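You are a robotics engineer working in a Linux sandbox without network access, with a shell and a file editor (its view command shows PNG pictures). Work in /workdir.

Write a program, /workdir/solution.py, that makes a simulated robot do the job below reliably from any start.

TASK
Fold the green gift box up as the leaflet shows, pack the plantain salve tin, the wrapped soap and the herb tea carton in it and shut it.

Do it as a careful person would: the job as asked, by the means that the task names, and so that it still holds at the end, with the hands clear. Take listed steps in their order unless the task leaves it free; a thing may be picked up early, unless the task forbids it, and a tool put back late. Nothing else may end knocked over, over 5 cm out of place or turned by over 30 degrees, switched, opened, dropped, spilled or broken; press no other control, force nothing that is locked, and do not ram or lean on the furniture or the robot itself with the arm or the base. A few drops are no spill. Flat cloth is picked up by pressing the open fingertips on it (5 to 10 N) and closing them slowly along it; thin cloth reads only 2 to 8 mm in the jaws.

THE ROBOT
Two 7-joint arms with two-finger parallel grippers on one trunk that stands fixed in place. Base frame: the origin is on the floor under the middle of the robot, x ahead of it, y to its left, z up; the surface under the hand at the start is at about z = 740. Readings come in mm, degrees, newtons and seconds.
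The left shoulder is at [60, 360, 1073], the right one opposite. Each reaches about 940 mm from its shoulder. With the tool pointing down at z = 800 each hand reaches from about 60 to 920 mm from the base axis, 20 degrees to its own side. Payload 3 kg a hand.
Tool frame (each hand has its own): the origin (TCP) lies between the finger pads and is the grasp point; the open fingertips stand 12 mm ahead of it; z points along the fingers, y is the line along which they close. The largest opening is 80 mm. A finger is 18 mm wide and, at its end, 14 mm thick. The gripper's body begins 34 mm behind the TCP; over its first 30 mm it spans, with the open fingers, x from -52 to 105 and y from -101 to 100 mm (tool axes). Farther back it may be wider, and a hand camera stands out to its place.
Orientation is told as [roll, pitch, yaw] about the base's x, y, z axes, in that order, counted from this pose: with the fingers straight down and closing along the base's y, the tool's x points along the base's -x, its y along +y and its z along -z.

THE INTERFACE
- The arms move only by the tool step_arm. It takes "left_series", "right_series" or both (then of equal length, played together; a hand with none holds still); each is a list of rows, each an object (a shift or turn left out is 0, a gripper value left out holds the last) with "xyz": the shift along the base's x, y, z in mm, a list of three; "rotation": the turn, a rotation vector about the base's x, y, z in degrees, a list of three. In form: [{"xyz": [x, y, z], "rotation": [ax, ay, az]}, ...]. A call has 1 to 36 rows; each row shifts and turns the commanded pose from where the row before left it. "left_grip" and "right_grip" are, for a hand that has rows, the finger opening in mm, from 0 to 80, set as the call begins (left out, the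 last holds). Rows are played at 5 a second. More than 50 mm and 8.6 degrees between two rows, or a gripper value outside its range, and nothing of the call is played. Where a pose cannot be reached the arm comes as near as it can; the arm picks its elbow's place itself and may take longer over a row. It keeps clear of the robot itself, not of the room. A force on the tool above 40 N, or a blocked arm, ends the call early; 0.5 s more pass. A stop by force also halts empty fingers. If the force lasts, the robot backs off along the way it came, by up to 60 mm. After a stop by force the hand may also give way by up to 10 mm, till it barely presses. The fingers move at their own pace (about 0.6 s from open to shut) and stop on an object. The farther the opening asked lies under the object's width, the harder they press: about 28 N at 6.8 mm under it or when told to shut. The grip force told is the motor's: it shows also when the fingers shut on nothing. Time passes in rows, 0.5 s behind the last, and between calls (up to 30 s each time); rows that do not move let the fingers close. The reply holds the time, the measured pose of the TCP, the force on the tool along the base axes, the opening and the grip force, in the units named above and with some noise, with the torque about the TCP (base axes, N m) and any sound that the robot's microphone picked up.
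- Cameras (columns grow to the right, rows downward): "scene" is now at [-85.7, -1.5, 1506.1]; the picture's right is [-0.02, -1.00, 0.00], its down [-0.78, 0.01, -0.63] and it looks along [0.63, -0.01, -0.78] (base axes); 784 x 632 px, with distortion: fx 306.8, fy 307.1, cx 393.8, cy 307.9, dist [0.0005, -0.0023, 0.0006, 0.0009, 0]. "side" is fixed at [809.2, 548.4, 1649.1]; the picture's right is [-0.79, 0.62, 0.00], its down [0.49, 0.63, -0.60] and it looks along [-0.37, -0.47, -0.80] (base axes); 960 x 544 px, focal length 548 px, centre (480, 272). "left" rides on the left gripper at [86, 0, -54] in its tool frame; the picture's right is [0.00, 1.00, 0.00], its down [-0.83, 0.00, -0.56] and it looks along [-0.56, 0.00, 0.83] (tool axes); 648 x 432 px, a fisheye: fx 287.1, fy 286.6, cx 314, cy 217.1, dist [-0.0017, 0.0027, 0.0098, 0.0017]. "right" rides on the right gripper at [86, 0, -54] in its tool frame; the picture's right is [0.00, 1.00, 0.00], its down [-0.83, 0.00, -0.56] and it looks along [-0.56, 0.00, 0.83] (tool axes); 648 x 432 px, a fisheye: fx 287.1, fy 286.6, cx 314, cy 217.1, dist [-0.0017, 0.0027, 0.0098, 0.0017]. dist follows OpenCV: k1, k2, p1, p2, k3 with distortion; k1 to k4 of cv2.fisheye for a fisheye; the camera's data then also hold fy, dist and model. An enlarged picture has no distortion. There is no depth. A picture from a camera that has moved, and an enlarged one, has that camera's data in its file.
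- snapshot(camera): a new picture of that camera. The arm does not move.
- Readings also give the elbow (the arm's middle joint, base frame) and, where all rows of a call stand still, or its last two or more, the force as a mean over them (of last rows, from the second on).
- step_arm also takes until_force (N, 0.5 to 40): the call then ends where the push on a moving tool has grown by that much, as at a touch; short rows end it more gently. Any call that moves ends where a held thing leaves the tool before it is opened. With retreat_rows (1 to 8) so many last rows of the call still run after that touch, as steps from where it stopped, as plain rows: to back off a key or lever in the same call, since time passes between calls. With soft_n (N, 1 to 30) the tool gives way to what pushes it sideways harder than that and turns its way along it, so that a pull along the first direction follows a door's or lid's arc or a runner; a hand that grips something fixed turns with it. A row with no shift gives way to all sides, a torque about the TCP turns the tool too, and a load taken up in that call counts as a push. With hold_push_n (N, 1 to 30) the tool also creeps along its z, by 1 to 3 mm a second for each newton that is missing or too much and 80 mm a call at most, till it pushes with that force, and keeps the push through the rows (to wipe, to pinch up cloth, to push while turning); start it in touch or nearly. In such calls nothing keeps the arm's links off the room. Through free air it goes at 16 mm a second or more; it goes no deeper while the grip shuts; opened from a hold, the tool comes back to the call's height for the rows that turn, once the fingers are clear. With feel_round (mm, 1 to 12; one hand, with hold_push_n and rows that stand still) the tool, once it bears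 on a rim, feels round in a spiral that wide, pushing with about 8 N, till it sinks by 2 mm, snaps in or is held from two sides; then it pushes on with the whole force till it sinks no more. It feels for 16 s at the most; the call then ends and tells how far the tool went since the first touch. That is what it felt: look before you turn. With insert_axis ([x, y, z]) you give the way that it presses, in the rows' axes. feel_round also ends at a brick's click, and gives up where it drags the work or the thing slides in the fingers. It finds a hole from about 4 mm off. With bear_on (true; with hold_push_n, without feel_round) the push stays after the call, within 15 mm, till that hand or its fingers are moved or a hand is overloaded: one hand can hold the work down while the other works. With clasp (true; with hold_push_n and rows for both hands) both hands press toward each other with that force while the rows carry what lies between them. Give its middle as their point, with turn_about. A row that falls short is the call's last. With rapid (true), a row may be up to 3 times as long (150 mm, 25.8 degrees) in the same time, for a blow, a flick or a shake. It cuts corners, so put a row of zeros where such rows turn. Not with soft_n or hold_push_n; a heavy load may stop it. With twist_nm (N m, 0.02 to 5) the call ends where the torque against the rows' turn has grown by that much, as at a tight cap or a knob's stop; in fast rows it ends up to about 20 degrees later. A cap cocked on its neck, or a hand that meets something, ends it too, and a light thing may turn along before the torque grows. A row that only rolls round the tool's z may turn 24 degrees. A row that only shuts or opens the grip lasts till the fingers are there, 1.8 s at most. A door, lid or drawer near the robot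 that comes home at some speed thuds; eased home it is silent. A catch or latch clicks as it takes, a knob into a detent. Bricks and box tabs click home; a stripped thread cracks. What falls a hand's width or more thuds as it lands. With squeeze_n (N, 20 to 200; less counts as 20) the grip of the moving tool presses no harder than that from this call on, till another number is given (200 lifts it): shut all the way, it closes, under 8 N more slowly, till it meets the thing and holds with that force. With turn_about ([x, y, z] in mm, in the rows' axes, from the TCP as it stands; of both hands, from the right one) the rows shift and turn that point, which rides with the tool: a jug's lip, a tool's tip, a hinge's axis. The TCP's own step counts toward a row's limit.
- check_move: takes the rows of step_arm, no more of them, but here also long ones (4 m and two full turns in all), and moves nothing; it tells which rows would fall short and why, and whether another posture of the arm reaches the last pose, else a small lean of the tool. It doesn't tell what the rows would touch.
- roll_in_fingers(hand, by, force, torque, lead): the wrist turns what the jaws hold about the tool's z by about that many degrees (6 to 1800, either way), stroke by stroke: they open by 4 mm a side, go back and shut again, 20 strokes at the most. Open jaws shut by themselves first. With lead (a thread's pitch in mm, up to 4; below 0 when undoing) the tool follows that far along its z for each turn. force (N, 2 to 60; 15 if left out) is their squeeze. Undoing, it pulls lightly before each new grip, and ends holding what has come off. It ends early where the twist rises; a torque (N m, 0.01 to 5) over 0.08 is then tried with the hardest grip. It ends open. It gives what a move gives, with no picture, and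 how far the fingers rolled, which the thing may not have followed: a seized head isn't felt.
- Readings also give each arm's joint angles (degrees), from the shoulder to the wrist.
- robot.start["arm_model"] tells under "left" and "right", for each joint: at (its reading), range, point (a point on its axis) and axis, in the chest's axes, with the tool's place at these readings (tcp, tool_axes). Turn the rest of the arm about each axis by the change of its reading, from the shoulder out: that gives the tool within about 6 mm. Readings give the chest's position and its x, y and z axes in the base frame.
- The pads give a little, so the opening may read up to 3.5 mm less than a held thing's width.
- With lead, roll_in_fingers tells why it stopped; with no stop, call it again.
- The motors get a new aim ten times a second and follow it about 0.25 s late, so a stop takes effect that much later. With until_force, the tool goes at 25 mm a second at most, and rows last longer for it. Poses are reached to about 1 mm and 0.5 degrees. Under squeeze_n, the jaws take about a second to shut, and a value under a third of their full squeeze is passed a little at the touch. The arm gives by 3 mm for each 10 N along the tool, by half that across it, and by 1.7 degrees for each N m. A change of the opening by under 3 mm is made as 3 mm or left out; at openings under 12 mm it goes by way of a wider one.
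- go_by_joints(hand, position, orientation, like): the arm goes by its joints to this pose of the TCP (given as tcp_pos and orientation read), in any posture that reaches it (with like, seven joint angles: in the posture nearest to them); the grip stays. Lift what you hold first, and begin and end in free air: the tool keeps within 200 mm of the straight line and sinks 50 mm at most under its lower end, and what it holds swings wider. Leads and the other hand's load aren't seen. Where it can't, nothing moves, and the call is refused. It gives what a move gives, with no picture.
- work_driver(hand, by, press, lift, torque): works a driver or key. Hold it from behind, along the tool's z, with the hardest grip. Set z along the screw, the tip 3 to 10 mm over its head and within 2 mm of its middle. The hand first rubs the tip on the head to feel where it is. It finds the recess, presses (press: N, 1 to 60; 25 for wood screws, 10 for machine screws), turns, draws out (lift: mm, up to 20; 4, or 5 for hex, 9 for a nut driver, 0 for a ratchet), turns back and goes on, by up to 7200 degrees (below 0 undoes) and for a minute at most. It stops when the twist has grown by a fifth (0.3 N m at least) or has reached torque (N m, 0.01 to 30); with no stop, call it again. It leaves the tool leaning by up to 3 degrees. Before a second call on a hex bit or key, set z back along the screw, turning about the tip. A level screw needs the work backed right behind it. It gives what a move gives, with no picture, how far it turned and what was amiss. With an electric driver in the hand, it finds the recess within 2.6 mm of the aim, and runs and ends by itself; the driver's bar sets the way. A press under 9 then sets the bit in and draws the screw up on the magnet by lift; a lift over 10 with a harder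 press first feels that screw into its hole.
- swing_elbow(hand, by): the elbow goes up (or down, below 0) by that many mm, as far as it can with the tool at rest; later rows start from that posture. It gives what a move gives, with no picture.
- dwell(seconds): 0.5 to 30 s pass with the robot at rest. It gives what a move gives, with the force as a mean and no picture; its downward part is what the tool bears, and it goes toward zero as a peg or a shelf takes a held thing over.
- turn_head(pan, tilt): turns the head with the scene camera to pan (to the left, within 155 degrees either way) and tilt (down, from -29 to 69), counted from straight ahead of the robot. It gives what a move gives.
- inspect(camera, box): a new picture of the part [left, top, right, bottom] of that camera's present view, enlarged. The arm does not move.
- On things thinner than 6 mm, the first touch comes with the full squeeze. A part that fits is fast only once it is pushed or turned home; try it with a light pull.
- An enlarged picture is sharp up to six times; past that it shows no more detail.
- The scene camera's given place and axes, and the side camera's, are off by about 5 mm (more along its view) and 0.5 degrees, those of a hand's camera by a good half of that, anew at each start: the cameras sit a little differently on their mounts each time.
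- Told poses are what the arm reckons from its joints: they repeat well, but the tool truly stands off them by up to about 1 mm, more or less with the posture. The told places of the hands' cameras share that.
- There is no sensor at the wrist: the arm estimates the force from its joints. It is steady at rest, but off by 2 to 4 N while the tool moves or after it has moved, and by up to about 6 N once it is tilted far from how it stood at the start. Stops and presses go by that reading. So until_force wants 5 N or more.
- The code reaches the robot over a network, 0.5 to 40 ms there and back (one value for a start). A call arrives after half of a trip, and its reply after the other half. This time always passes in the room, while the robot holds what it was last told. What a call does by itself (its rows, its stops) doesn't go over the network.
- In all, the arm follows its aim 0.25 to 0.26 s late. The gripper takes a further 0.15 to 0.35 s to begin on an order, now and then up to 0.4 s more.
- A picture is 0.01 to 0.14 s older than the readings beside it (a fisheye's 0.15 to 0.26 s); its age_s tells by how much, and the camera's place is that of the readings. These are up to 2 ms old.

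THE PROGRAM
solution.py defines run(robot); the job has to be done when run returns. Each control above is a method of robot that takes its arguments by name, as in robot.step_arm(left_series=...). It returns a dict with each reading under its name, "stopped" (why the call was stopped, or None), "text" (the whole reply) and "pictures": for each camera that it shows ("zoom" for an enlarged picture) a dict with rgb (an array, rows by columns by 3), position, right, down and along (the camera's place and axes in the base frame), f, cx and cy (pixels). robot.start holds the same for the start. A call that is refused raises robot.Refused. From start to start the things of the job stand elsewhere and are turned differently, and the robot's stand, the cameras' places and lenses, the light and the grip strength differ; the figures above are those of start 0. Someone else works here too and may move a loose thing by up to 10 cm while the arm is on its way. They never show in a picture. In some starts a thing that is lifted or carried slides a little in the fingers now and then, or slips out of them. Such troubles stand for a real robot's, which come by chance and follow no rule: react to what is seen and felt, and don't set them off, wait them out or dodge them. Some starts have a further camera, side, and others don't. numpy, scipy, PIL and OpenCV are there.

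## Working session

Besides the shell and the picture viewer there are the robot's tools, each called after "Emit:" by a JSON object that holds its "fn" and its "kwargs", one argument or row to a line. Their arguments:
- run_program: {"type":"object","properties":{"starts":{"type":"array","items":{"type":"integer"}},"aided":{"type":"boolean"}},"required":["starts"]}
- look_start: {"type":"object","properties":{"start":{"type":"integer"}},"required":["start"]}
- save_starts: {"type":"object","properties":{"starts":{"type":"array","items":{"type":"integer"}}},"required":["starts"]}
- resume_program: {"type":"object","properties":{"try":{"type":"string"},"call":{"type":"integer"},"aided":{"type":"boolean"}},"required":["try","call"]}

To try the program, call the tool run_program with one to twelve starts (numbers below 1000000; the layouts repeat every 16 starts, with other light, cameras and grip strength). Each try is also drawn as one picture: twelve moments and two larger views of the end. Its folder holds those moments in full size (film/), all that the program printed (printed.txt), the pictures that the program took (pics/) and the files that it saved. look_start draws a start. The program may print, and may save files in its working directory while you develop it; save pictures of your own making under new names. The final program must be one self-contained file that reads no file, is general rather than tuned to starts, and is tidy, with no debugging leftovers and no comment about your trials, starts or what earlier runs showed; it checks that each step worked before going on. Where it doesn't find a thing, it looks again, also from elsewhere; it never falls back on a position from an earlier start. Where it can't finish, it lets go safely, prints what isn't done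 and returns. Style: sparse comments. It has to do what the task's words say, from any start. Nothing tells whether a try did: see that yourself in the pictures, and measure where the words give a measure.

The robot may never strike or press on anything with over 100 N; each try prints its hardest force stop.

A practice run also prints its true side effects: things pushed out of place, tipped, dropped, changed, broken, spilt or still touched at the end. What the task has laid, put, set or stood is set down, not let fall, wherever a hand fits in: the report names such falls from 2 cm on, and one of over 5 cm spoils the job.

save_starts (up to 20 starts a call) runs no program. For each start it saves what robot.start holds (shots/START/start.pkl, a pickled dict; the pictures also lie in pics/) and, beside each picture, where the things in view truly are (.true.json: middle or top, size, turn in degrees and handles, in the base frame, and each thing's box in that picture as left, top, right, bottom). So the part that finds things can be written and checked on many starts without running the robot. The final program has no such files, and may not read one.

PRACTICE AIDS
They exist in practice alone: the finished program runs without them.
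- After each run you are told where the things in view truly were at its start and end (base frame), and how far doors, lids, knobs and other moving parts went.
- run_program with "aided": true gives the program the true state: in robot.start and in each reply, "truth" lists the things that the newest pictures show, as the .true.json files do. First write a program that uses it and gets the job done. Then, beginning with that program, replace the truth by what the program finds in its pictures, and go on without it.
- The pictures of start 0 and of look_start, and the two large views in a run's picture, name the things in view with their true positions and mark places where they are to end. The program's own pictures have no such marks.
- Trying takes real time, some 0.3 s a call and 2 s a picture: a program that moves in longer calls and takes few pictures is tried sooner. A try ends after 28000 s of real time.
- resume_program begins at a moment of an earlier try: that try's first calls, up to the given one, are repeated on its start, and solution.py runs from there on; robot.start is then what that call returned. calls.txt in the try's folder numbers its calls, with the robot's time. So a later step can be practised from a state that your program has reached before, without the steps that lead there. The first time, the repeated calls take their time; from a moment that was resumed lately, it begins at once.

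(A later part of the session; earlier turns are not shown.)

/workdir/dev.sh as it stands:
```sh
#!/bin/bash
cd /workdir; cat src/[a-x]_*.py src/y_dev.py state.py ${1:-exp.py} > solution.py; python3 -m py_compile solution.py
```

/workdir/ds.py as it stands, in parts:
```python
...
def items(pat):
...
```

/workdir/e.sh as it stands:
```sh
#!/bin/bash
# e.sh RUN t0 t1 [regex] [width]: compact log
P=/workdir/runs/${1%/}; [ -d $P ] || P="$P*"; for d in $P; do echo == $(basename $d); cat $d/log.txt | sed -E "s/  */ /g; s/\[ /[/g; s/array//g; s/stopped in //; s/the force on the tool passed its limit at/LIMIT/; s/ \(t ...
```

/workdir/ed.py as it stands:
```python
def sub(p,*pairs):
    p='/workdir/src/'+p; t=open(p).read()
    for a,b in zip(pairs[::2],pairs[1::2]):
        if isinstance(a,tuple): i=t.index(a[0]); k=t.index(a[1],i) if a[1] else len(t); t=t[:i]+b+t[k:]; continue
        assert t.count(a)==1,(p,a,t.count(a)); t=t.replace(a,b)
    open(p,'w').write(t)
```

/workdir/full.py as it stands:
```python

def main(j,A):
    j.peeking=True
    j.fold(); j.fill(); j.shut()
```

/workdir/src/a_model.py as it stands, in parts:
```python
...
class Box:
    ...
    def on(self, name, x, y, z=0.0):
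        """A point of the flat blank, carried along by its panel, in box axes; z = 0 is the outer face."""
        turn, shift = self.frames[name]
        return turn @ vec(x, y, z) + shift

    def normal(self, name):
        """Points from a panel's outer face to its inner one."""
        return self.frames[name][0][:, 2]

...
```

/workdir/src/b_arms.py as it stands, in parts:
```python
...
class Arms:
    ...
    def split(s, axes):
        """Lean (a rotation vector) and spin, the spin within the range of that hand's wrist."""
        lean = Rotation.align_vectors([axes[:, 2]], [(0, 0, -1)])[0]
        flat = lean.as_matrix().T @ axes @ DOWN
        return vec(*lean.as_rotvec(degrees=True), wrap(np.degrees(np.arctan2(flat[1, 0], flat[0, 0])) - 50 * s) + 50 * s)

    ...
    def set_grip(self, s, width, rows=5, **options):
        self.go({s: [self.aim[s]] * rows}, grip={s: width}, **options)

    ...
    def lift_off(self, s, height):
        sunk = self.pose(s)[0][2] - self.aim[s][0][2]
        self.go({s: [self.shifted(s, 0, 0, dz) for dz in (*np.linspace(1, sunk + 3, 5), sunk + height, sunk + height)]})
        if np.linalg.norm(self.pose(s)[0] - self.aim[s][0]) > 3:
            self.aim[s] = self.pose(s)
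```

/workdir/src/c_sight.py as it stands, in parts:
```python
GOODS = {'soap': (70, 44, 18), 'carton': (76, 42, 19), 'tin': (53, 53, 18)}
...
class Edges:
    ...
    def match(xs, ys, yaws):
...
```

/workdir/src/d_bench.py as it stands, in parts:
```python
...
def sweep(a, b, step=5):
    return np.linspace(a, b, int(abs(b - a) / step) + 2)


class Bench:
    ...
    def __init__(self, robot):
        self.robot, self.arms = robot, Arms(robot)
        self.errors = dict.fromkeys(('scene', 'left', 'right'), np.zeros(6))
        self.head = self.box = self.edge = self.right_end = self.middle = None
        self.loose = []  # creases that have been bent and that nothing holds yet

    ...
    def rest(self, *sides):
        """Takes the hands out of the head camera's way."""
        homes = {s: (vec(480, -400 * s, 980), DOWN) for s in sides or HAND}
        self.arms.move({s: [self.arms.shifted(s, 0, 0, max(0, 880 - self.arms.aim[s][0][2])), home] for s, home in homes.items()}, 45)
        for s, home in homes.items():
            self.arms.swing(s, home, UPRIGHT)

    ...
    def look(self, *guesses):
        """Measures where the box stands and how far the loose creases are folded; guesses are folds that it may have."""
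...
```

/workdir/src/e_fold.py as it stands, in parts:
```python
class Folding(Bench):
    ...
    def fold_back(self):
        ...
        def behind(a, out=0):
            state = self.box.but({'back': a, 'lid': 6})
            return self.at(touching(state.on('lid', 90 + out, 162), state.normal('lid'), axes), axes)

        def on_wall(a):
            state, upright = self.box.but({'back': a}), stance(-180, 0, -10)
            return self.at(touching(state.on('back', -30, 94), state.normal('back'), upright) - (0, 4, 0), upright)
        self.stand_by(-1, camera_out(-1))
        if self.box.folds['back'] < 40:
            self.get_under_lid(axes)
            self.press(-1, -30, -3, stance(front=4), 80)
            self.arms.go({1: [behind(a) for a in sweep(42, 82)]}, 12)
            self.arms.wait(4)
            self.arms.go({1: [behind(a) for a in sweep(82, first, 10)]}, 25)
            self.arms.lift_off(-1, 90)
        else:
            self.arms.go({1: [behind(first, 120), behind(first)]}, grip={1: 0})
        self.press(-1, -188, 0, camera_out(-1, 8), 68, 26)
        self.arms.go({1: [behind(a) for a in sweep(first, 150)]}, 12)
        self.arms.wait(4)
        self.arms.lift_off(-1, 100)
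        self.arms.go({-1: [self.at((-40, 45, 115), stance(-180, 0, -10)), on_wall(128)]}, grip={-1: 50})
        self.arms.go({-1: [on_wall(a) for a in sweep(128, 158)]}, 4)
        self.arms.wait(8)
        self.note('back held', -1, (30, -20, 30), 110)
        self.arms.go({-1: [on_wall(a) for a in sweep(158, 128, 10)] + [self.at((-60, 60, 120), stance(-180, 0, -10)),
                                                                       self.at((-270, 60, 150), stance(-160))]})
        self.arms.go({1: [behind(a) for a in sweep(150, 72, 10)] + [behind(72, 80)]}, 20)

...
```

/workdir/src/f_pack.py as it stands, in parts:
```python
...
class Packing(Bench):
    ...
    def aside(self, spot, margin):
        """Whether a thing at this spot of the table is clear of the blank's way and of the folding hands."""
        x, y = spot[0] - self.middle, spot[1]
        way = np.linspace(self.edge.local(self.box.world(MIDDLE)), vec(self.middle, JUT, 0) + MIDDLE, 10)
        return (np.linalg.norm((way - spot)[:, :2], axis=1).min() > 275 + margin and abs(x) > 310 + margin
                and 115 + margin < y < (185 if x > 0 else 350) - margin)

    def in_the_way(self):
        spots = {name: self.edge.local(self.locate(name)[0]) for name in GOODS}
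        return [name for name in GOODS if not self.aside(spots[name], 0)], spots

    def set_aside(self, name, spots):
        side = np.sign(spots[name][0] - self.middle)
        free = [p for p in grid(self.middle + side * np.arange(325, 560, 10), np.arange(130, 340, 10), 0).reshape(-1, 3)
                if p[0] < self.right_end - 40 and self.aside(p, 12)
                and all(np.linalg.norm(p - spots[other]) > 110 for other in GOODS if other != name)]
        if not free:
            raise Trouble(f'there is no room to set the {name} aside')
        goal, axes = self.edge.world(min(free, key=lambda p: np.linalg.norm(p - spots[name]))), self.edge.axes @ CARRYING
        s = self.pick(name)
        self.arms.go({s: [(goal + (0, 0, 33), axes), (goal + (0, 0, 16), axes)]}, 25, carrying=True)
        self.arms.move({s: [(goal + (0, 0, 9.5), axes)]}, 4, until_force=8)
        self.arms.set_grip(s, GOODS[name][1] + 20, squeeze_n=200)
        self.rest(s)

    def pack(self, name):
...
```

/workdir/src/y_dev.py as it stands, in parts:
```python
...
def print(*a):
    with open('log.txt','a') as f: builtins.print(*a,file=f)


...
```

Emit:
{"fn": "resume_program", "kwargs": {
  "try": "083_start40",
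  "call": 135,
  "aided": true
}}

```text
start 40: the program ran to its end; ended at 263 s after 62 calls; force stops 2, the hardest at 40 N; side effects: none; picture: runs/084_start40/film.png
truly, at the start (base frame, mm): green gift box middle [576.0, -23.0, 741.0], turned -99.0 degrees; plantain salve tin middle [526.0, 216.0, 749.0], turned -160.0 degrees; green gift box inside top [580.0, -24.0, 743.0], turned -99.0 degrees; wrapped soap middle [716.0, 296.0, 749.0], turned -158.0 degrees; herb tea carton middle [737.0, -326.0, 749.0], turned 3.0 degrees; green gift box right inner wall middle [546.0, -206.0, 741.0], turned to 0.0 degrees (shut 90.0, open 0.0); green gift box right wall top middle [551.0, -175.0, 741.0], turned to 0.0 degrees (shut 90.0, open 0.0); green gift box left inner wall middle [606.0, 160.0, 741.0], turned to 0.0 degrees (shut 90.0, open 0.0); green gift box right outer wall middle [556.0, -143.0, 741.0], turned to -0.0 degrees (shut 90.0, open 0.0); green gift box right front ear middle [479.0, -121.0, 741.0], turned to -0.0 degrees (shut 90.0, open 0.0); green gift box left wall top middle [601.0, 129.0, 741.0], turned to 0.0 degrees (shut 90.0, open 0.0); green gift box left front ear middle [516.0, 101.0, 741.0], turned to -0.0 degrees (shut 90.0, open 0.0); green gift box left outer wall middle [596.0, 97.0, 741.0], turned to -0.0 degrees (shut 90.0, open 0.0); green gift box right back ear middle [636.0, -147.0, 741.0], turned to 0.0 degrees (shut 90.0, open 0.0); green gift box front wall middle [497.0, -10.0, 741.0], turned to -0.0 degrees (shut 90.0, open 0.0); green gift box left back ear middle [673.0, 75.0, 741.0], turned to 0.0 degrees (shut 90.0, open 0.0)
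truly, at the end (base frame, mm): green gift box middle [484.0, -6.0, 741.0], turned -95.0 degrees; plantain salve tin middle [571.0, 320.0, 749.0], turned -160.0 degrees; green gift box inside top [488.0, -6.0, 743.0], turned -95.0 degrees; wrapped soap middle [726.0, 315.0, 749.0], turned 178.0 degrees; herb tea carton middle [591.0, -331.0, 749.0], turned -2.0 degrees; green gift box right lid wing middle [532.0, -113.0, 850.0], turned to 1.5 degrees (shut 90.0, open 0.0); green gift box right back ear middle [531.0, -123.0, 768.0], turned to -6.4 degrees (shut 90.0, open 0.0); green gift box right inner wall middle [468.0, -190.0, 742.0], turned to 0.0 degrees (shut 90.0, open 0.0); green gift box right wall top middle [470.0, -159.0, 742.0], turned to 0.0 degrees (shut 90.0, open 0.0); green gift box right outer wall middle [473.0, -127.0, 742.0], turned to 0.0 degrees (shut 90.0, open 0.0); green gift box left lid wing middle [551.0, 91.0, 850.0], turned to 0.0 degrees (shut 90.0, open 0.0); green gift box lid middle [542.0, -11.0, 849.0], turned to 3.5 degrees (shut 90.0, open 0.0); green gift box left inner wall middle [500.0, 179.0, 742.0], turned to 0.1 degrees (shut 90.0, open 0.0); green gift box back wall middle [538.0, -11.0, 770.0], turned to 85.4 degrees (shut 90.0, open 0.0); green gift box tuck flap middle [543.0, -11.0, 925.0], turned to 0.0 degrees (shut 90.0, open 0.0); green gift box left back ear middle [551.0, 101.0, 768.0], turned to -6.4 degrees (shut 90.0, open 0.0)
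truly, parts that move: green gift box right inner wall turns from 90 (shut) to 0 (open) degrees: 0 at the start, 0 to 0 on the way, 0 at the end; green gift box right wall top turns from 90 (shut) to 0 (open) degrees: 0 at the start, 0 to 0 on the way, 0 at the end; green gift box left inner wall turns from 90 (shut) to 0 (open) degrees: 0 at the start, 0 to 1.2 on the way, 0.1 at the end; green gift box right outer wall turns from 90 (shut) to 0 (open) degrees: -0 at the start, -0.5 to 0.3 on the way, 0 at the end; green gift box right front ear turns from 90 (shut) to 0 (open) degrees: -0 at the start, -9.4 to -0 on the way, -0.8 at the end; green gift box left wall top turns from 90 (shut) to 0 (open) degrees: 0 at the start, -0.1 to 1.2 on the way, -0.1 at the end; green gift box left front ear turns from 90 (shut) to 0 (open) degrees: -0 at the start, -9.4 to -0 on the way, -0.8 at the end; green gift box left outer wall turns from 90 (shut) to 0 (open) degrees: -0 at the start, -0.1 to 2.6 on the way, 0 at the end
```

```bash
cd /workdir && ./e.sh 084_start40 0 999 . 200; grep -h "back held" runs/08[23]*/log.txt runs/079*/log.txt | sed -E 's/.*g[0-9.]+ //' | cut -c1-120
```

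```text
== 084_start40
[182] stand_by:643 l[-250 -39 150]F[-1 0 1] r[396 -16 240]F[0 -1 1]: front=82 box[-0.3 -0.8 2. ] yaw-0.3 tilt0
[187] get_under_lid:818 l[-250 -39 150]F[0 0 1] r[200 150 90]F[-3 -1 1]: box[-0.3 -0.8 2. ] yaw-0.3 tilt0
[190] grip_front:784 l[-30 -85 41]F[-1 -2 1] r[201 149 90]F[-3 0 1]: box[-0.3 -0.8 2. ] yaw-0.3 tilt0
[191] grip_front:785 l[-30 -55 34]F[0 -3 1] r[201 149 90]F[-3 0 1]: box[-0.3 -0.8 2. ] yaw-0.3 tilt0
[193] grip_front:786 l[-30 -55 34]F[1 -2 0] r[201 149 90]F[-3 0 1]: front=85 box[-1.4 0.1 2. ] yaw0.7 tilt0
[196] get_under_lid:824 l[-31 -70 144]F[-2 -2 3] r[200 149 90]F[-3 -1 0]: front=51 box[-2.4 2.1 114. ] yaw0.7 tilt3
[198] get_under_lid:825 l[-30 -70 144]F[-2 -2 2] r[92 145 61]F[-4 0 -1]: box[-1.4 2.1 114. ] yaw0.7 tilt3
[200] get_under_lid:826 l[-30 -51 36]F[0 -2 2] r[91 145 62]F[-2 -1 0]: wingR=4 front=110 box[-2.3 -0.9 20. ] yaw-0.3 tilt21
[203] get_under_lid:827 l[-30 -51 35]F[0 -1 1] r[91 145 62]F[-2 -1 0]: front=82 outerL=1 box[-2.3 -2.9 24. ] yaw-1.3 tilt16
[204] get_under_lid:828 l[-31 -52 104]F[-2 -1 0] r[91 145 62]F[-3 -1 0]: wingR=2 back=1 box[1.9 -6.8 25. ] yaw0.7 tilt17
[208] press:636 l[-31 -2 17]F[-2 -1 10] r[92 144 61]F[-4 -2 -3]: wingR=7 back=13 outerL=3 lid=5 box[0.9 -6.8 14. ] yaw1.7 tilt12
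[209] press:637 l[-30 0 7]F[-3 1 13] r[92 144 61]F[-2 -1 -3]: back=30 outerL=1 box[0.8 -5.8 6. ] yaw2.7 tilt4
[210] press:638 l[-30 0 4]F[-3 1 13] r[92 144 61]F[-2 -1 -3]: wingR=9 back=36 box[0.8 -5.8 2. ] yaw1.7 tilt0
[211] press:638 l[-30 0 3]F[-4 0 18] r[92 144 62]F[-2 -1 -2]: box[0.8 -5.8 1. ] yaw1.7 tilt0
[211] press:638 l[-30 0 3]F[-5 -1 20] r[92 144 62]F[-2 -1 -2]: box[0.8 -5.8 1. ] yaw1.7 tilt0
[214] fold_back:844 l[-30 0 3]F[-5 -1 20] r[90 77 110]F[-2 0 1]: wingR=6 back=80 box[0.8 -5.8 1. ] yaw1.7 tilt0
[220] fold_back:846 l[-30 0 3]F[-5 -2 21] r[90 152 53]F[-3 -1 1]: wingR=1 back=40 lid=1 box[0.8 -5.8 1. ] yaw1.7 tilt0
[222] fold_back:847 l[-30 -3 93]F[0 -1 0] r[90 152 52]F[-4 -2 0]: box[0.9 -6.8 1. ] yaw2.7 tilt0
[226] press:636 l[-189 0 15]F[-1 0 1] r[90 152 52]F[-3 -2 0]: box[0.9 -6.8 1. ] yaw2.7 tilt0
[228] press:637 l[-189 1 4]F[-1 -1 5] r[90 152 52]F[-3 -2 1]: outerL=-0 box[0.9 -6.8 2. ] yaw2.7 tilt0
[229] press:638 l[-189 1 3]F[-2 -3 20] r[90 151 52]F[-3 -2 1]: box[0.9 -6.8 2. ] yaw2.7 tilt0
[230] press:638 l[-188 1 3]F[-2 -3 25] r[90 151 52]F[-3 -2 1]: box[0.9 -6.8 2. ] yaw2.7 tilt0
[235] fold_back:851 l[-188 0 3]F[-1 -4 26] r[90 -40 66]F[-3 3 4]: wingR=7 beR=-4 beL=-4 lid=16 box[3.3 -20.7 2. ] yaw-1.3 tilt0
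[242] fold_back:853 l[-189 -1 102]F[0 -1 1] r[89 -41 65]F[-2 -1 4]: beR=-10 lid=13 back=141 box[3.3 -20.7 1. ] yaw-1.3 tilt0
[246] fold_back:854 l[-31 27 38]F[-1 0 0] r[89 -41 65]F[-3 -1 4]: wingR=6 beL=-10 box[3.3 -20.7 1. ] yaw-1.3 tilt0
[248] fold_back:855 l[-30 13 24]F[-2 3 8] r[89 -41 65]F[-3 -1 3]: wingR=5 back=143 beR=-13 beL=-13 lid=10 box[3.3 -20.7 1. ] yaw-1.3 tilt0
[256] back held: l p[-30.2 12.2 23.2] e[-0.2 1.4 3.5] F[-1.7 2.2 7.2] g50.2
[260] fold_back:858 l[-271 59 150]F[0 -1 0] r[90 -40 65]F[-2 0 3]: wingR=3 beR=-16 box[3.3 -21.7 1. ] yaw-1.3 tilt0
[263] fold_back:860 l[-271 60 150]F[0 -1 0] r[170 97 103]F[-3 -2 1]: wingR=2 beR=-6 lid=4 back=85 beL=-6 box[2.4 -24.8 1. ] yaw-3.3 tilt0
back=150 lid=4 beR=-37 beL=-37 front=82 box[ 0.2 -7.   1. ] yaw-1.2 tilt0
back=149 lid=5 beR=-33 beL=-33 front=83 box[-0.3 -7.5  1. ] yaw-0.7 tilt0
back=151 beR=-39 lid=3 beL=-39 front=81 box[-0.9 -7.9  1. ] yaw-0.5 tilt0
back=149 lid=6 beR=-31 beL=-31 front=82 box[-0.7 -8.6  1. ] yaw-0.7 tilt0
wingR=1 back=148 beR=-28 lid=8 beL=-28 front=82 box[  0.8 -10.6   1. ] yaw0.9 tilt0
back=148 beR=-28 beL=-28 lid=7 box[ 3.2 -9.3  1. ] yaw-0.2 tilt0
back=150 lid=5 beR=-33 beL=-33 front=83 box[ 1.2 -6.7  1. ] yaw-1.0 tilt0
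back=150 lid=5 beR=-34 beL=-34 front=82 box[-0.9 -7.7  1. ] yaw-1.2 tilt0
wingR=3 back=144 beR=-18 beL=-18 lid=9 front=83 box[  3.7 -17.8   1. ] yaw-0.0 tilt0
back=150 lid=5 beR=-33 beL=-33 front=83 box[-0.6 -7.5  1. ] yaw-1.1 tilt0
back=150 lid=4 beR=-36 beL=-36 front=81 box[-0.5 -6.1  1. ] yaw-1.5 tilt0
beR=77 back=30 wingR=9 front=82 outerR=2 outerL=3 lid=2 box[-28.  -11.7  23. ] yaw-48.3 tilt9
outerL=-0 front=55 feR=-3 back=9 beR=43 box[72.1  1.8  3. ] yaw-2.7 tilt2
back=150 beR=-36 lid=4 beL=-36 front=81 box[ 0.8 -9.1  1. ] yaw-0.3 tilt0
back=151 lid=3 beR=-39 beL=-39 front=81 box[-1.1 -6.9  1. ] yaw-0.8 tilt0
wingR=1 back=148 beR=-28 lid=8 beL=-28 front=82 box[  1.3 -11.    1. ] yaw0.0 tilt0
wingR=3 back=144 beR=-17 beL=-17 lid=8 front=83 box[  3.4 -20.4   1. ] yaw0.4 tilt0
back=150 lid=4 beR=-36 beL=-36 front=81 box[-0.8 -8.   1. ] yaw-0.3 tilt0
wingR=5 back=142 beR=-13 beL=-13 lid=8 front=84 box[  3.6 -23.6   1. ] yaw-2.1 tilt0
wingR=0 back=150 lid=4 beR=-37 beL=-37 front=81 box[-0.1 -4.8  1. ] yaw-0.1 tilt0
wingR=2 back=144 beR=-19 beL=-19 lid=8 front=82 box[  3.3 -18.2   1. ] yaw0.4 tilt0
wingR=3 back=143 beR=-16 beL=-16 lid=7 front=83 box[  4.2 -22.1   1. ] yaw-2.0 tilt0
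wingR=3 back=144 beR=-17 beL=-17 lid=8 front=83 box[  3.2 -19.9   1. ] yaw-0.4 tilt0
back=148 beR=-29 lid=7 beL=-29 front=82 box[  2.3 -10.3   1. ] yaw0.9 tilt0
back=149 lid=7 beR=-30 beL=-30 front=82 box[-0.1 -8.3  1. ] yaw-0.6 tilt0
wingR=1 back=148 beR=-29 lid=7 beL=-29 front=82 box[ 0.5 -9.5  1. ] yaw0.1 tilt0
```

```bash
cd /workdir && cat > shifts.py <<'E'
import re,glob,sys,numpy as np
np.set_printoptions(precision=1,suppress=True,linewidth=220)
R={}
for pat in sys.argv[1:]:
  for f in sorted(glob.glob(f'runs/{pat}*/log.txt')):
    if '083_start40' in f: continue
    for l in open(f):
        m=re.match(r'\[\d+\] ([a-z ]+\d*)[^:]*: (\w) p.*box\[([^\]]*)\] yaw(\S+) tilt(\d+)',l)
        if m: R.setdefault(m[1]+' '+m[2],[]).append((*map(float,m[3].split()),float(m[4]),float(m[5])))
for k,r in R.items():
    r=np.array(r); print(f'{k:15}{len(r):3}',*(f'{n}{np.percentile(r[:,i],(0,50,100))}'.replace('  ',' ') for i,n in enumerate(('x','y','z','yaw','tilt'))))
E
python3 shifts.py 079 082 083; grep -h -E "LIMIT|passed its|^[a-z_]+:|reach" runs/083*/log.txt | sed -E 's/\(the readings.*//; s/stopped in //; s/the force on the tool passed its limit at/LIMIT/' | cut -c1-140
```

```text
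front held r    23 x[0.4 1.3 2.1] y[0.3 2. 3.6] z[1. 1. 1.] yaw[-0.2 0.1 0.7] tilt[0. 0. 0.]
front r         23 x[0. 0.7 1.8] y[-0.7 0.9 2.6] z[1. 2. 2.] yaw[-0.7 0.  0.7] tilt[0. 0. 0.]
back held l     24 x[-1.1 0.7 4.2] y[-23.6 -8.8 -4.8] z[1. 1. 1.] yaw[-2.1 -0.5 0.9] tilt[0. 0. 0.]
back ear r      24 x[-0.9 0.1 1.1] y[-1.5 -0.2 1.2] z[1. 1. 1.] yaw[-0.6 -0.1 0.4] tilt[0. 0. 0.]
ears in r       24 x[-16.8 -1.6  0.1] y[-0.6 0.6 2.1] z[1. 1. 1.] yaw[-1.1 0.3 0.9] tilt[0. 0. 0.]
back ear l      24 x[-0.9 0.1 0.7] y[-3.7 -3. -1.7] z[1. 1. 1.] yaw[-1.7 -0.6 0.1] tilt[0. 0. 0.]
ears in l       24 x[ 0.  1.9 18.6] y[-2.4 -1.6 -0.2] z[1. 1. 1.] yaw[-1.8 -1.3 -0.4] tilt[0. 0. 0.]
down r          23 x[-1.5 -0.4 1.5] y[-1.3 -0.2 1.2] z[1. 2. 2.] yaw[0.2 0.6 1.2] tilt[0. 0. 0.]
up r            23 x[-0.7 -0.2 1.5] y[-2.1 -0.6 1.3] z[1. 1. 2.] yaw[-0.4 0.2 0.8] tilt[0. 0. 0.]
holding l       23 x[-1.  0.4 1.7] y[-1.6 0.  1.8] z[1. 2. 2.] yaw[-0.5 0.3 0.7] tilt[0. 0. 0.]
over r          23 x[-1.7 0.3 1.7] y[-1.4 0.2 2.8] z[1. 1. 2.] yaw[-0.5 0.4 0.7] tilt[0. 0. 0.]
width 38 r      23 x[-1.  0.5 2. ] y[-1.3 0.3 2.7] z[1. 2. 2.] yaw[-0.5 0.3 0.7] tilt[0. 0. 0.]
width 32 r      23 x[-1.  0.6 2. ] y[-1.3 0.3 1.7] z[1. 2. 2.] yaw[-0.5 0.3 0.7] tilt[0. 0. 0.]
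width 26 r      23 x[-1.  0.6 2. ] y[-1.3 0.3 1.7] z[1. 2. 2.] yaw[-0.5 0.1 0.7] tilt[0. 0. 0.]
width 21 r      23 x[-0.2 1.3 2.1] y[-1.3 0.4 2.7] z[1. 1. 2.] yaw[-0.8 -0.1 0.5] tilt[0. 0. 0.]
pressed r       46 x[-3. -0.3 1. ] y[-2.2 0.1 3.7] z[1. 1. 2.] yaw[-0.8 -0.2 0.6] tilt[0. 0. 0.]
down l          23 x[-0.9 0.5 1.4] y[-3.8 -1.9 -0.8] z[10. 11. 13.] yaw[-1. -0.4 0.2] tilt[ 9. 11. 11.]
up l            23 x[-1.  0.1 1.3] y[-2.3 -0.9 0.3] z[1. 1. 2.] yaw[-0.6 0.1 0.6] tilt[0. 0. 0.]
holding r       23 x[-2.4 -0.8 0.6] y[-0.7 1.  2.9] z[1. 2. 2.] yaw[-0.6 -0.1 0.6] tilt[0. 0. 0.]
over l          23 x[-2.4 -1.1 0.1] y[-0.8 1.  2.9] z[1. 1. 2.] yaw[-0.6 -0.1 0.8] tilt[0. 0. 0.]
width 38 l      23 x[-2.4 -1.2 -0.1] y[-0.8 0.6 2.8] z[1. 1. 2.] yaw[-0.5 0.  0.8] tilt[0. 0. 0.]
width 32 l      23 x[-2.3 -1.4 -0.1] y[-0.8 0.6 2. ] z[1. 2. 2.] yaw[-0.5 0.1 0.8] tilt[0. 0. 0.]
width 26 l      23 x[-2.6 -1.5 -0.1] y[-0.8 0.6 1.8] z[1. 1. 2.] yaw[-0.5 0.  0.8] tilt[0. 0. 0.]
width 21 l      23 x[-3.2 -1.6 -0.4] y[-0.8 0.6 2.2] z[1. 1. 2.] yaw[-0.5 0.2 1. ] tilt[0. 0. 0.]
pressed l       23 x[0.4 1.2 2.3] y[-0.6 0.9 2.2] z[2. 2. 2.] yaw[-0.5 0.  0.6] tilt[0. 0. 0.]
wing 90 r       20 x[-0.5 0.2 0.7] y[-1.6 -0.9 -0.2] z[1. 2. 3.] yaw[-0.3 0.2 0.8] tilt[0. 0. 1.]
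wing held r     34 x[-1.6 -0.3 0.6] y[-2.1 -0.2 0.8] z[1. 2. 5.] yaw[-0.4 0.3 1. ] tilt[0. 0. 2.]
tuck 90 r       23 x[-0.8 0.2 1.1] y[-1.9 -0.3 2.6] z[1. 1. 2.] yaw[-1.2 -0.4 0.5] tilt[0. 0. 0.]
wing 90 l       16 x[-0.4 0.3 1.1] y[-1.7 -1.1 0. ] z[1. 2. 2.] yaw[-0.8 0.2 0.9] tilt[0. 0. 0.]
wing held l     30 x[-0.2 0.6 2.1] y[-1.9 -0.6 1.1] z[1. 1.5 3. ] yaw[-1.3 -0.2 0.6] tilt[0. 0. 1.]
lid 68 r        23 x[-0.6 0.2 1.2] y[-2.2 -0.9 0.4] z[1. 1. 1.] yaw[-0.8 -0.2 0.6] tilt[0. 0. 0.]
wing before r   14 x[-1.5 -0.2 0.4] y[-1.4 -0.6 0.9] z[1. 3. 6.] yaw[-0.4 -0.1 0.8] tilt[0. 1. 3.]
wing before l   14 x[0. 0.5 1.5] y[-1.9 -0.9 0.6] z[1. 2. 4.] yaw[-0.4 -0.1 0.6] tilt[0. 0. 2.]
set_aside: the carton is not in the fingers
[295.1] ! ['attempt:1216', 'fold_ears:881'] row 14 (left hand): LIMIT 40 N (the reading
front_wall: the blank does not get to the edge of the table
front_wall: the blank does not get to the edge of the table
front_wall: the blank does not get to the edge of the table
set_aside: a move was cut short: row 2 (right hand): the held thing left the tool; the commanded pose is now the measured one
front_wall: the blank does not get to the edge of the table
[134.3] ! ['front_wall:1258', 'fold_front:759'] row 9 (left hand): LIMIT 40 N 
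[139.1] ! ['front_wall:1258', 'fold_front:759'] row 2 (left hand): LIMIT 40 N 
fold_back: the front wall is not in the fingers
fold_back: the front wall is not in the fingers
[76.5] ! ['attempt:1216', 'slide_blank:745'] row 9 (right hand): LIMIT 40 N (the reading
[123.4] ! ['attempt:1216', 'slide_blank:745'] row 10 (left hand): LIMIT 40 N (the reading
[387.1] ! ['attempt:1216', 'fold_ears:881'] row 14 (right hand): LIMIT 40 N (the readin
[99.1] ! ['attempt:1216', 'slide_blank:745'] row 22 (left hand): LIMIT 40 N (the reading
set_aside: a move was cut short: row 2 (left hand): the held thing left the tool; the commanded pose is now the measured one
[134.8] ! ['front_wall:1258', 'fold_front:759'] row 8 (left hand): LIMIT 40 N 
stow: a move was cut short: row 5 (right hand): the held thing left the tool; the commanded pose is now the measured one
[967.2] ! ['attempt:1216', 'shut_lid:1042'] row 7 (right hand): LIMIT 44 N (the reading
```

```bash
cd /workdir && grep "ears in" runs/079*/log.txt runs/08[23]*/log.txt | sed -E 's/runs\/(...)_start([0-9]*).log.txt:/\1_\2 /; s/ p\[[^]]*\] e\[[^]]*\]//; s/  */ /g' | awk '{match($0,/box\[ ?(-?[0-9.]+)/,m); x=m[1]; if (x>4||x<-4) print}' | cut -c1-170; for f in runs/083*/log.txt; do grep -H -B3 -A3 -E "^(set_aside|stow):" $f | sed -E 's/runs\/083_start//; s/.log.txt//; s/  */ /g' | cut -c1-170; done
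```

```text
083_38 [308] ears in: r F[16.2 -0.3 6.3] g52.2 beR=84 feR=83 back=87 lid=6 box[-16.8 2.1 1. ] yaw-1.1 tilt0
083_43 [399] ears in: l F[-15.5 -2.6 5.4] g51.9 beL=81 feL=84 back=87 feR=78 box[18.6 -1.5 1. ] yaw-1.3 tilt0
37-[43.6] #13 Box(497.8,36.6,253.1) sh0.94 [0.8 0.6 0.1] front=-0/-0 feL=0/-0 feR=1
37- #18 right carton 76.95 [ 660.9 -197.5] [-0.1 0.5] 0 0
37-[56] held carton: r p[180.1 222.8 9.2] e[0.2 0.8 0.2] F[ 2.3 0.4 -0.2] g0.2
37:set_aside: the carton is not in the fingers
37-[68.2] #19 Box(497.9,36.6,253.1) sh0.92 [0.9 0.6 0.1] front=-1/-0 feL=0/-0 feR=1
37- #24 right carton 77.96 [ 739.3 -163.7] [0.3 0.3] 0 0
37-[79] held carton: r p[124.5 286.7 8.5] e[-0.2 -0.5 -0.5] F[ 0.4 -0.4 -0.2] g40.3
39- #387 right carton 51.83 [ 595.2 -386.3] [ 1.2 -0.3] 0 0
39-[1225] held carton: r p[-154.1 289.7 8.6] e[-0.2 0.4 -0.4] F[ 1.2 0.2 -0.4] g39.8
39-[1226.2] ! ['set_aside:1130', 'pick:1103'] stopped in row 2 (right hand): the held thing left the tool; the commanded pose is now the
39:set_aside: a move was cut short: stopped in row 2 (right hand): the held thing left the tool; the commanded pose is now the measured one
39-[1237.1] #388 Box(684.4,-71.8,135.5) sh0.93 [0.4 0.2 0.5] front=-0 feL=-0 feR=0
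39- #390 scene carton 0.41 [ 610.9 -389.9] [15.9 -2.9] 2 0
39- #392 scene carton 0.41 [ 608.1 -389.7] [13.1 -2.7] 2 0
47- #12 left soap 87.87 [591.9 286.2] [0.9 0.2] 0 0
47-[28] held soap: l p[-296. -17.3 8.2] e[-0.2 0.2 -0.8] F[5.2 1.6 0.2] g43.7
47-[28.8] ! ['set_aside:1130', 'pick:1103'] stopped in row 2 (left hand): the held thing left the tool; the commanded pose is now the 
47:set_aside: a move was cut short: stopped in row 2 (left hand): the held thing left the tool; the commanded pose is now the measured one
47-[40.1] #13 Box(611.5,-11.1,271.1) sh0.93 [ 0.5 -1.1 0.1] front=0 feL=-0/-0 feR=0/-0
47- #18 left soap 86.85 [592.5 285.3] [ 1.5 -0.7] 0 0
47-[50] held soap: l p[-294.7 -17.3 8.7] e[ 0.4 -0.2 -0.3] F[ 2.2 0.2 -2.8] g43.5
--
47- #82 right carton 83.90 [ 659. -391.] [-0. -1.] 0 0
47-[666] held carton: r p[377.9 107.4 9. ] e[-0.4 -0.1 -0. ] F[0.7 0.2 1. ] g39.9
47-[667.7] ! ['stow:1208', 'pack:1142'] stopped in row 5 (right hand): the held thing left the tool; the commanded pose is now the
47:stow: a move was cut short: stopped in row 5 (right hand): the held thing left the tool; the commanded pose is now the measured one
47-[681.1] #83 Box(567.5,-7.4,267.0) sh0.91 [ 1.5 -0.4 -0. ] lid=5
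47- # in soap[-52 1 12]-3/0
47- #84 scene carton 0.17 [602.5 101.6] [-57.5 459.6] 0 0
```

```bash
cd /workdir && python3 - <<'E'
from ed import sub
sub('e_fold.py',
"state.normal('lid'), axes), axes)\n\n        def on_wall","state.normal('lid'), axes) + (0, 5 * (a > 82), 0), axes)\n\n        def on_wall",
"upright) - (0, 4, 0), upright)","upright) + (0, 3, 0), upright)",
"            self.arms.lift_off(-1, 90)\n","            self.arms.lift_off(-1, 90)\n            self.rest(-1)\n            self.look({'back': 42})\n")
sub('e_fold.py',"axes) + (0, 5 * (a > 82), 0), axes)","axes) + (0, np.interp(a, (80, 150), (0, 7)), 0), axes)")
sub('f_pack.py',"        return [name for name in GOODS if not self.aside(spots[name], 0)], spots",
"        return [name for name in GOODS if not self.aside(spots[name], -12 * (name in self.moved))], spots",
"        self.arms.set_grip(s, GOODS[name][1] + 20, squeeze_n=200)\n","        self.arms.set_grip(s, GOODS[name][1] + 20, squeeze_n=200)\n        self.moved.add(name)\n")
sub('d_bench.py',"        self.loose = []  #","        self.moved = set()  # goods that have been set aside\n        self.loose = []  #")
E
sed -n '/def fold_back/,/def fold_ears/p' src/e_fold.py | head -12
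```

```text
    def fold_back(self):
        axes, first = rot('z', 14) @ from_side(1, 84), max(33, self.box.folds['back'] - 15)

        def behind(a, out=0):
            state = self.box.but({'back': a, 'lid': 6})
            return self.at(touching(state.on('lid', 90 + out, 162), state.normal('lid'), axes) + (0, np.interp(a, (80, 150), (0, 7)), 0), axes)

        def on_wall(a):
            state, upright = self.box.but({'back': a}), stance(-180, 0, -10)
            return self.at(touching(state.on('back', -30, 94), state.normal('back'), upright) + (0, 3, 0), upright)
        self.stand_by(-1, camera_out(-1))
        if self.box.folds['back'] < 40:
```

```bash
cd /workdir && python3 - <<'E'
from ed import sub
sub('e_fold.py',
"state.on('lid', 90 + out, 162), state.normal('lid'), axes) + (0, np.interp(a, (80, 150), (0, 7)), 0), axes)","state.on('lid', 90 + out, 165 - a / 17), state.normal('lid'), axes), axes)",
"state.on('back', -30, 94), state.normal('back'), upright) + (0, 3, 0), upright)","state.on('back', -30, 91), state.normal('back'), upright), upright)",
"sweep(first, 150)","sweep(first, 148)","sweep(150, 72, 10)","sweep(148, 72, 10)","sweep(128, 158)","sweep(128, 156)","sweep(158, 128, 10)","sweep(156, 128, 10)")
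E
./dev.sh full.py
```

```text
(no output)
```

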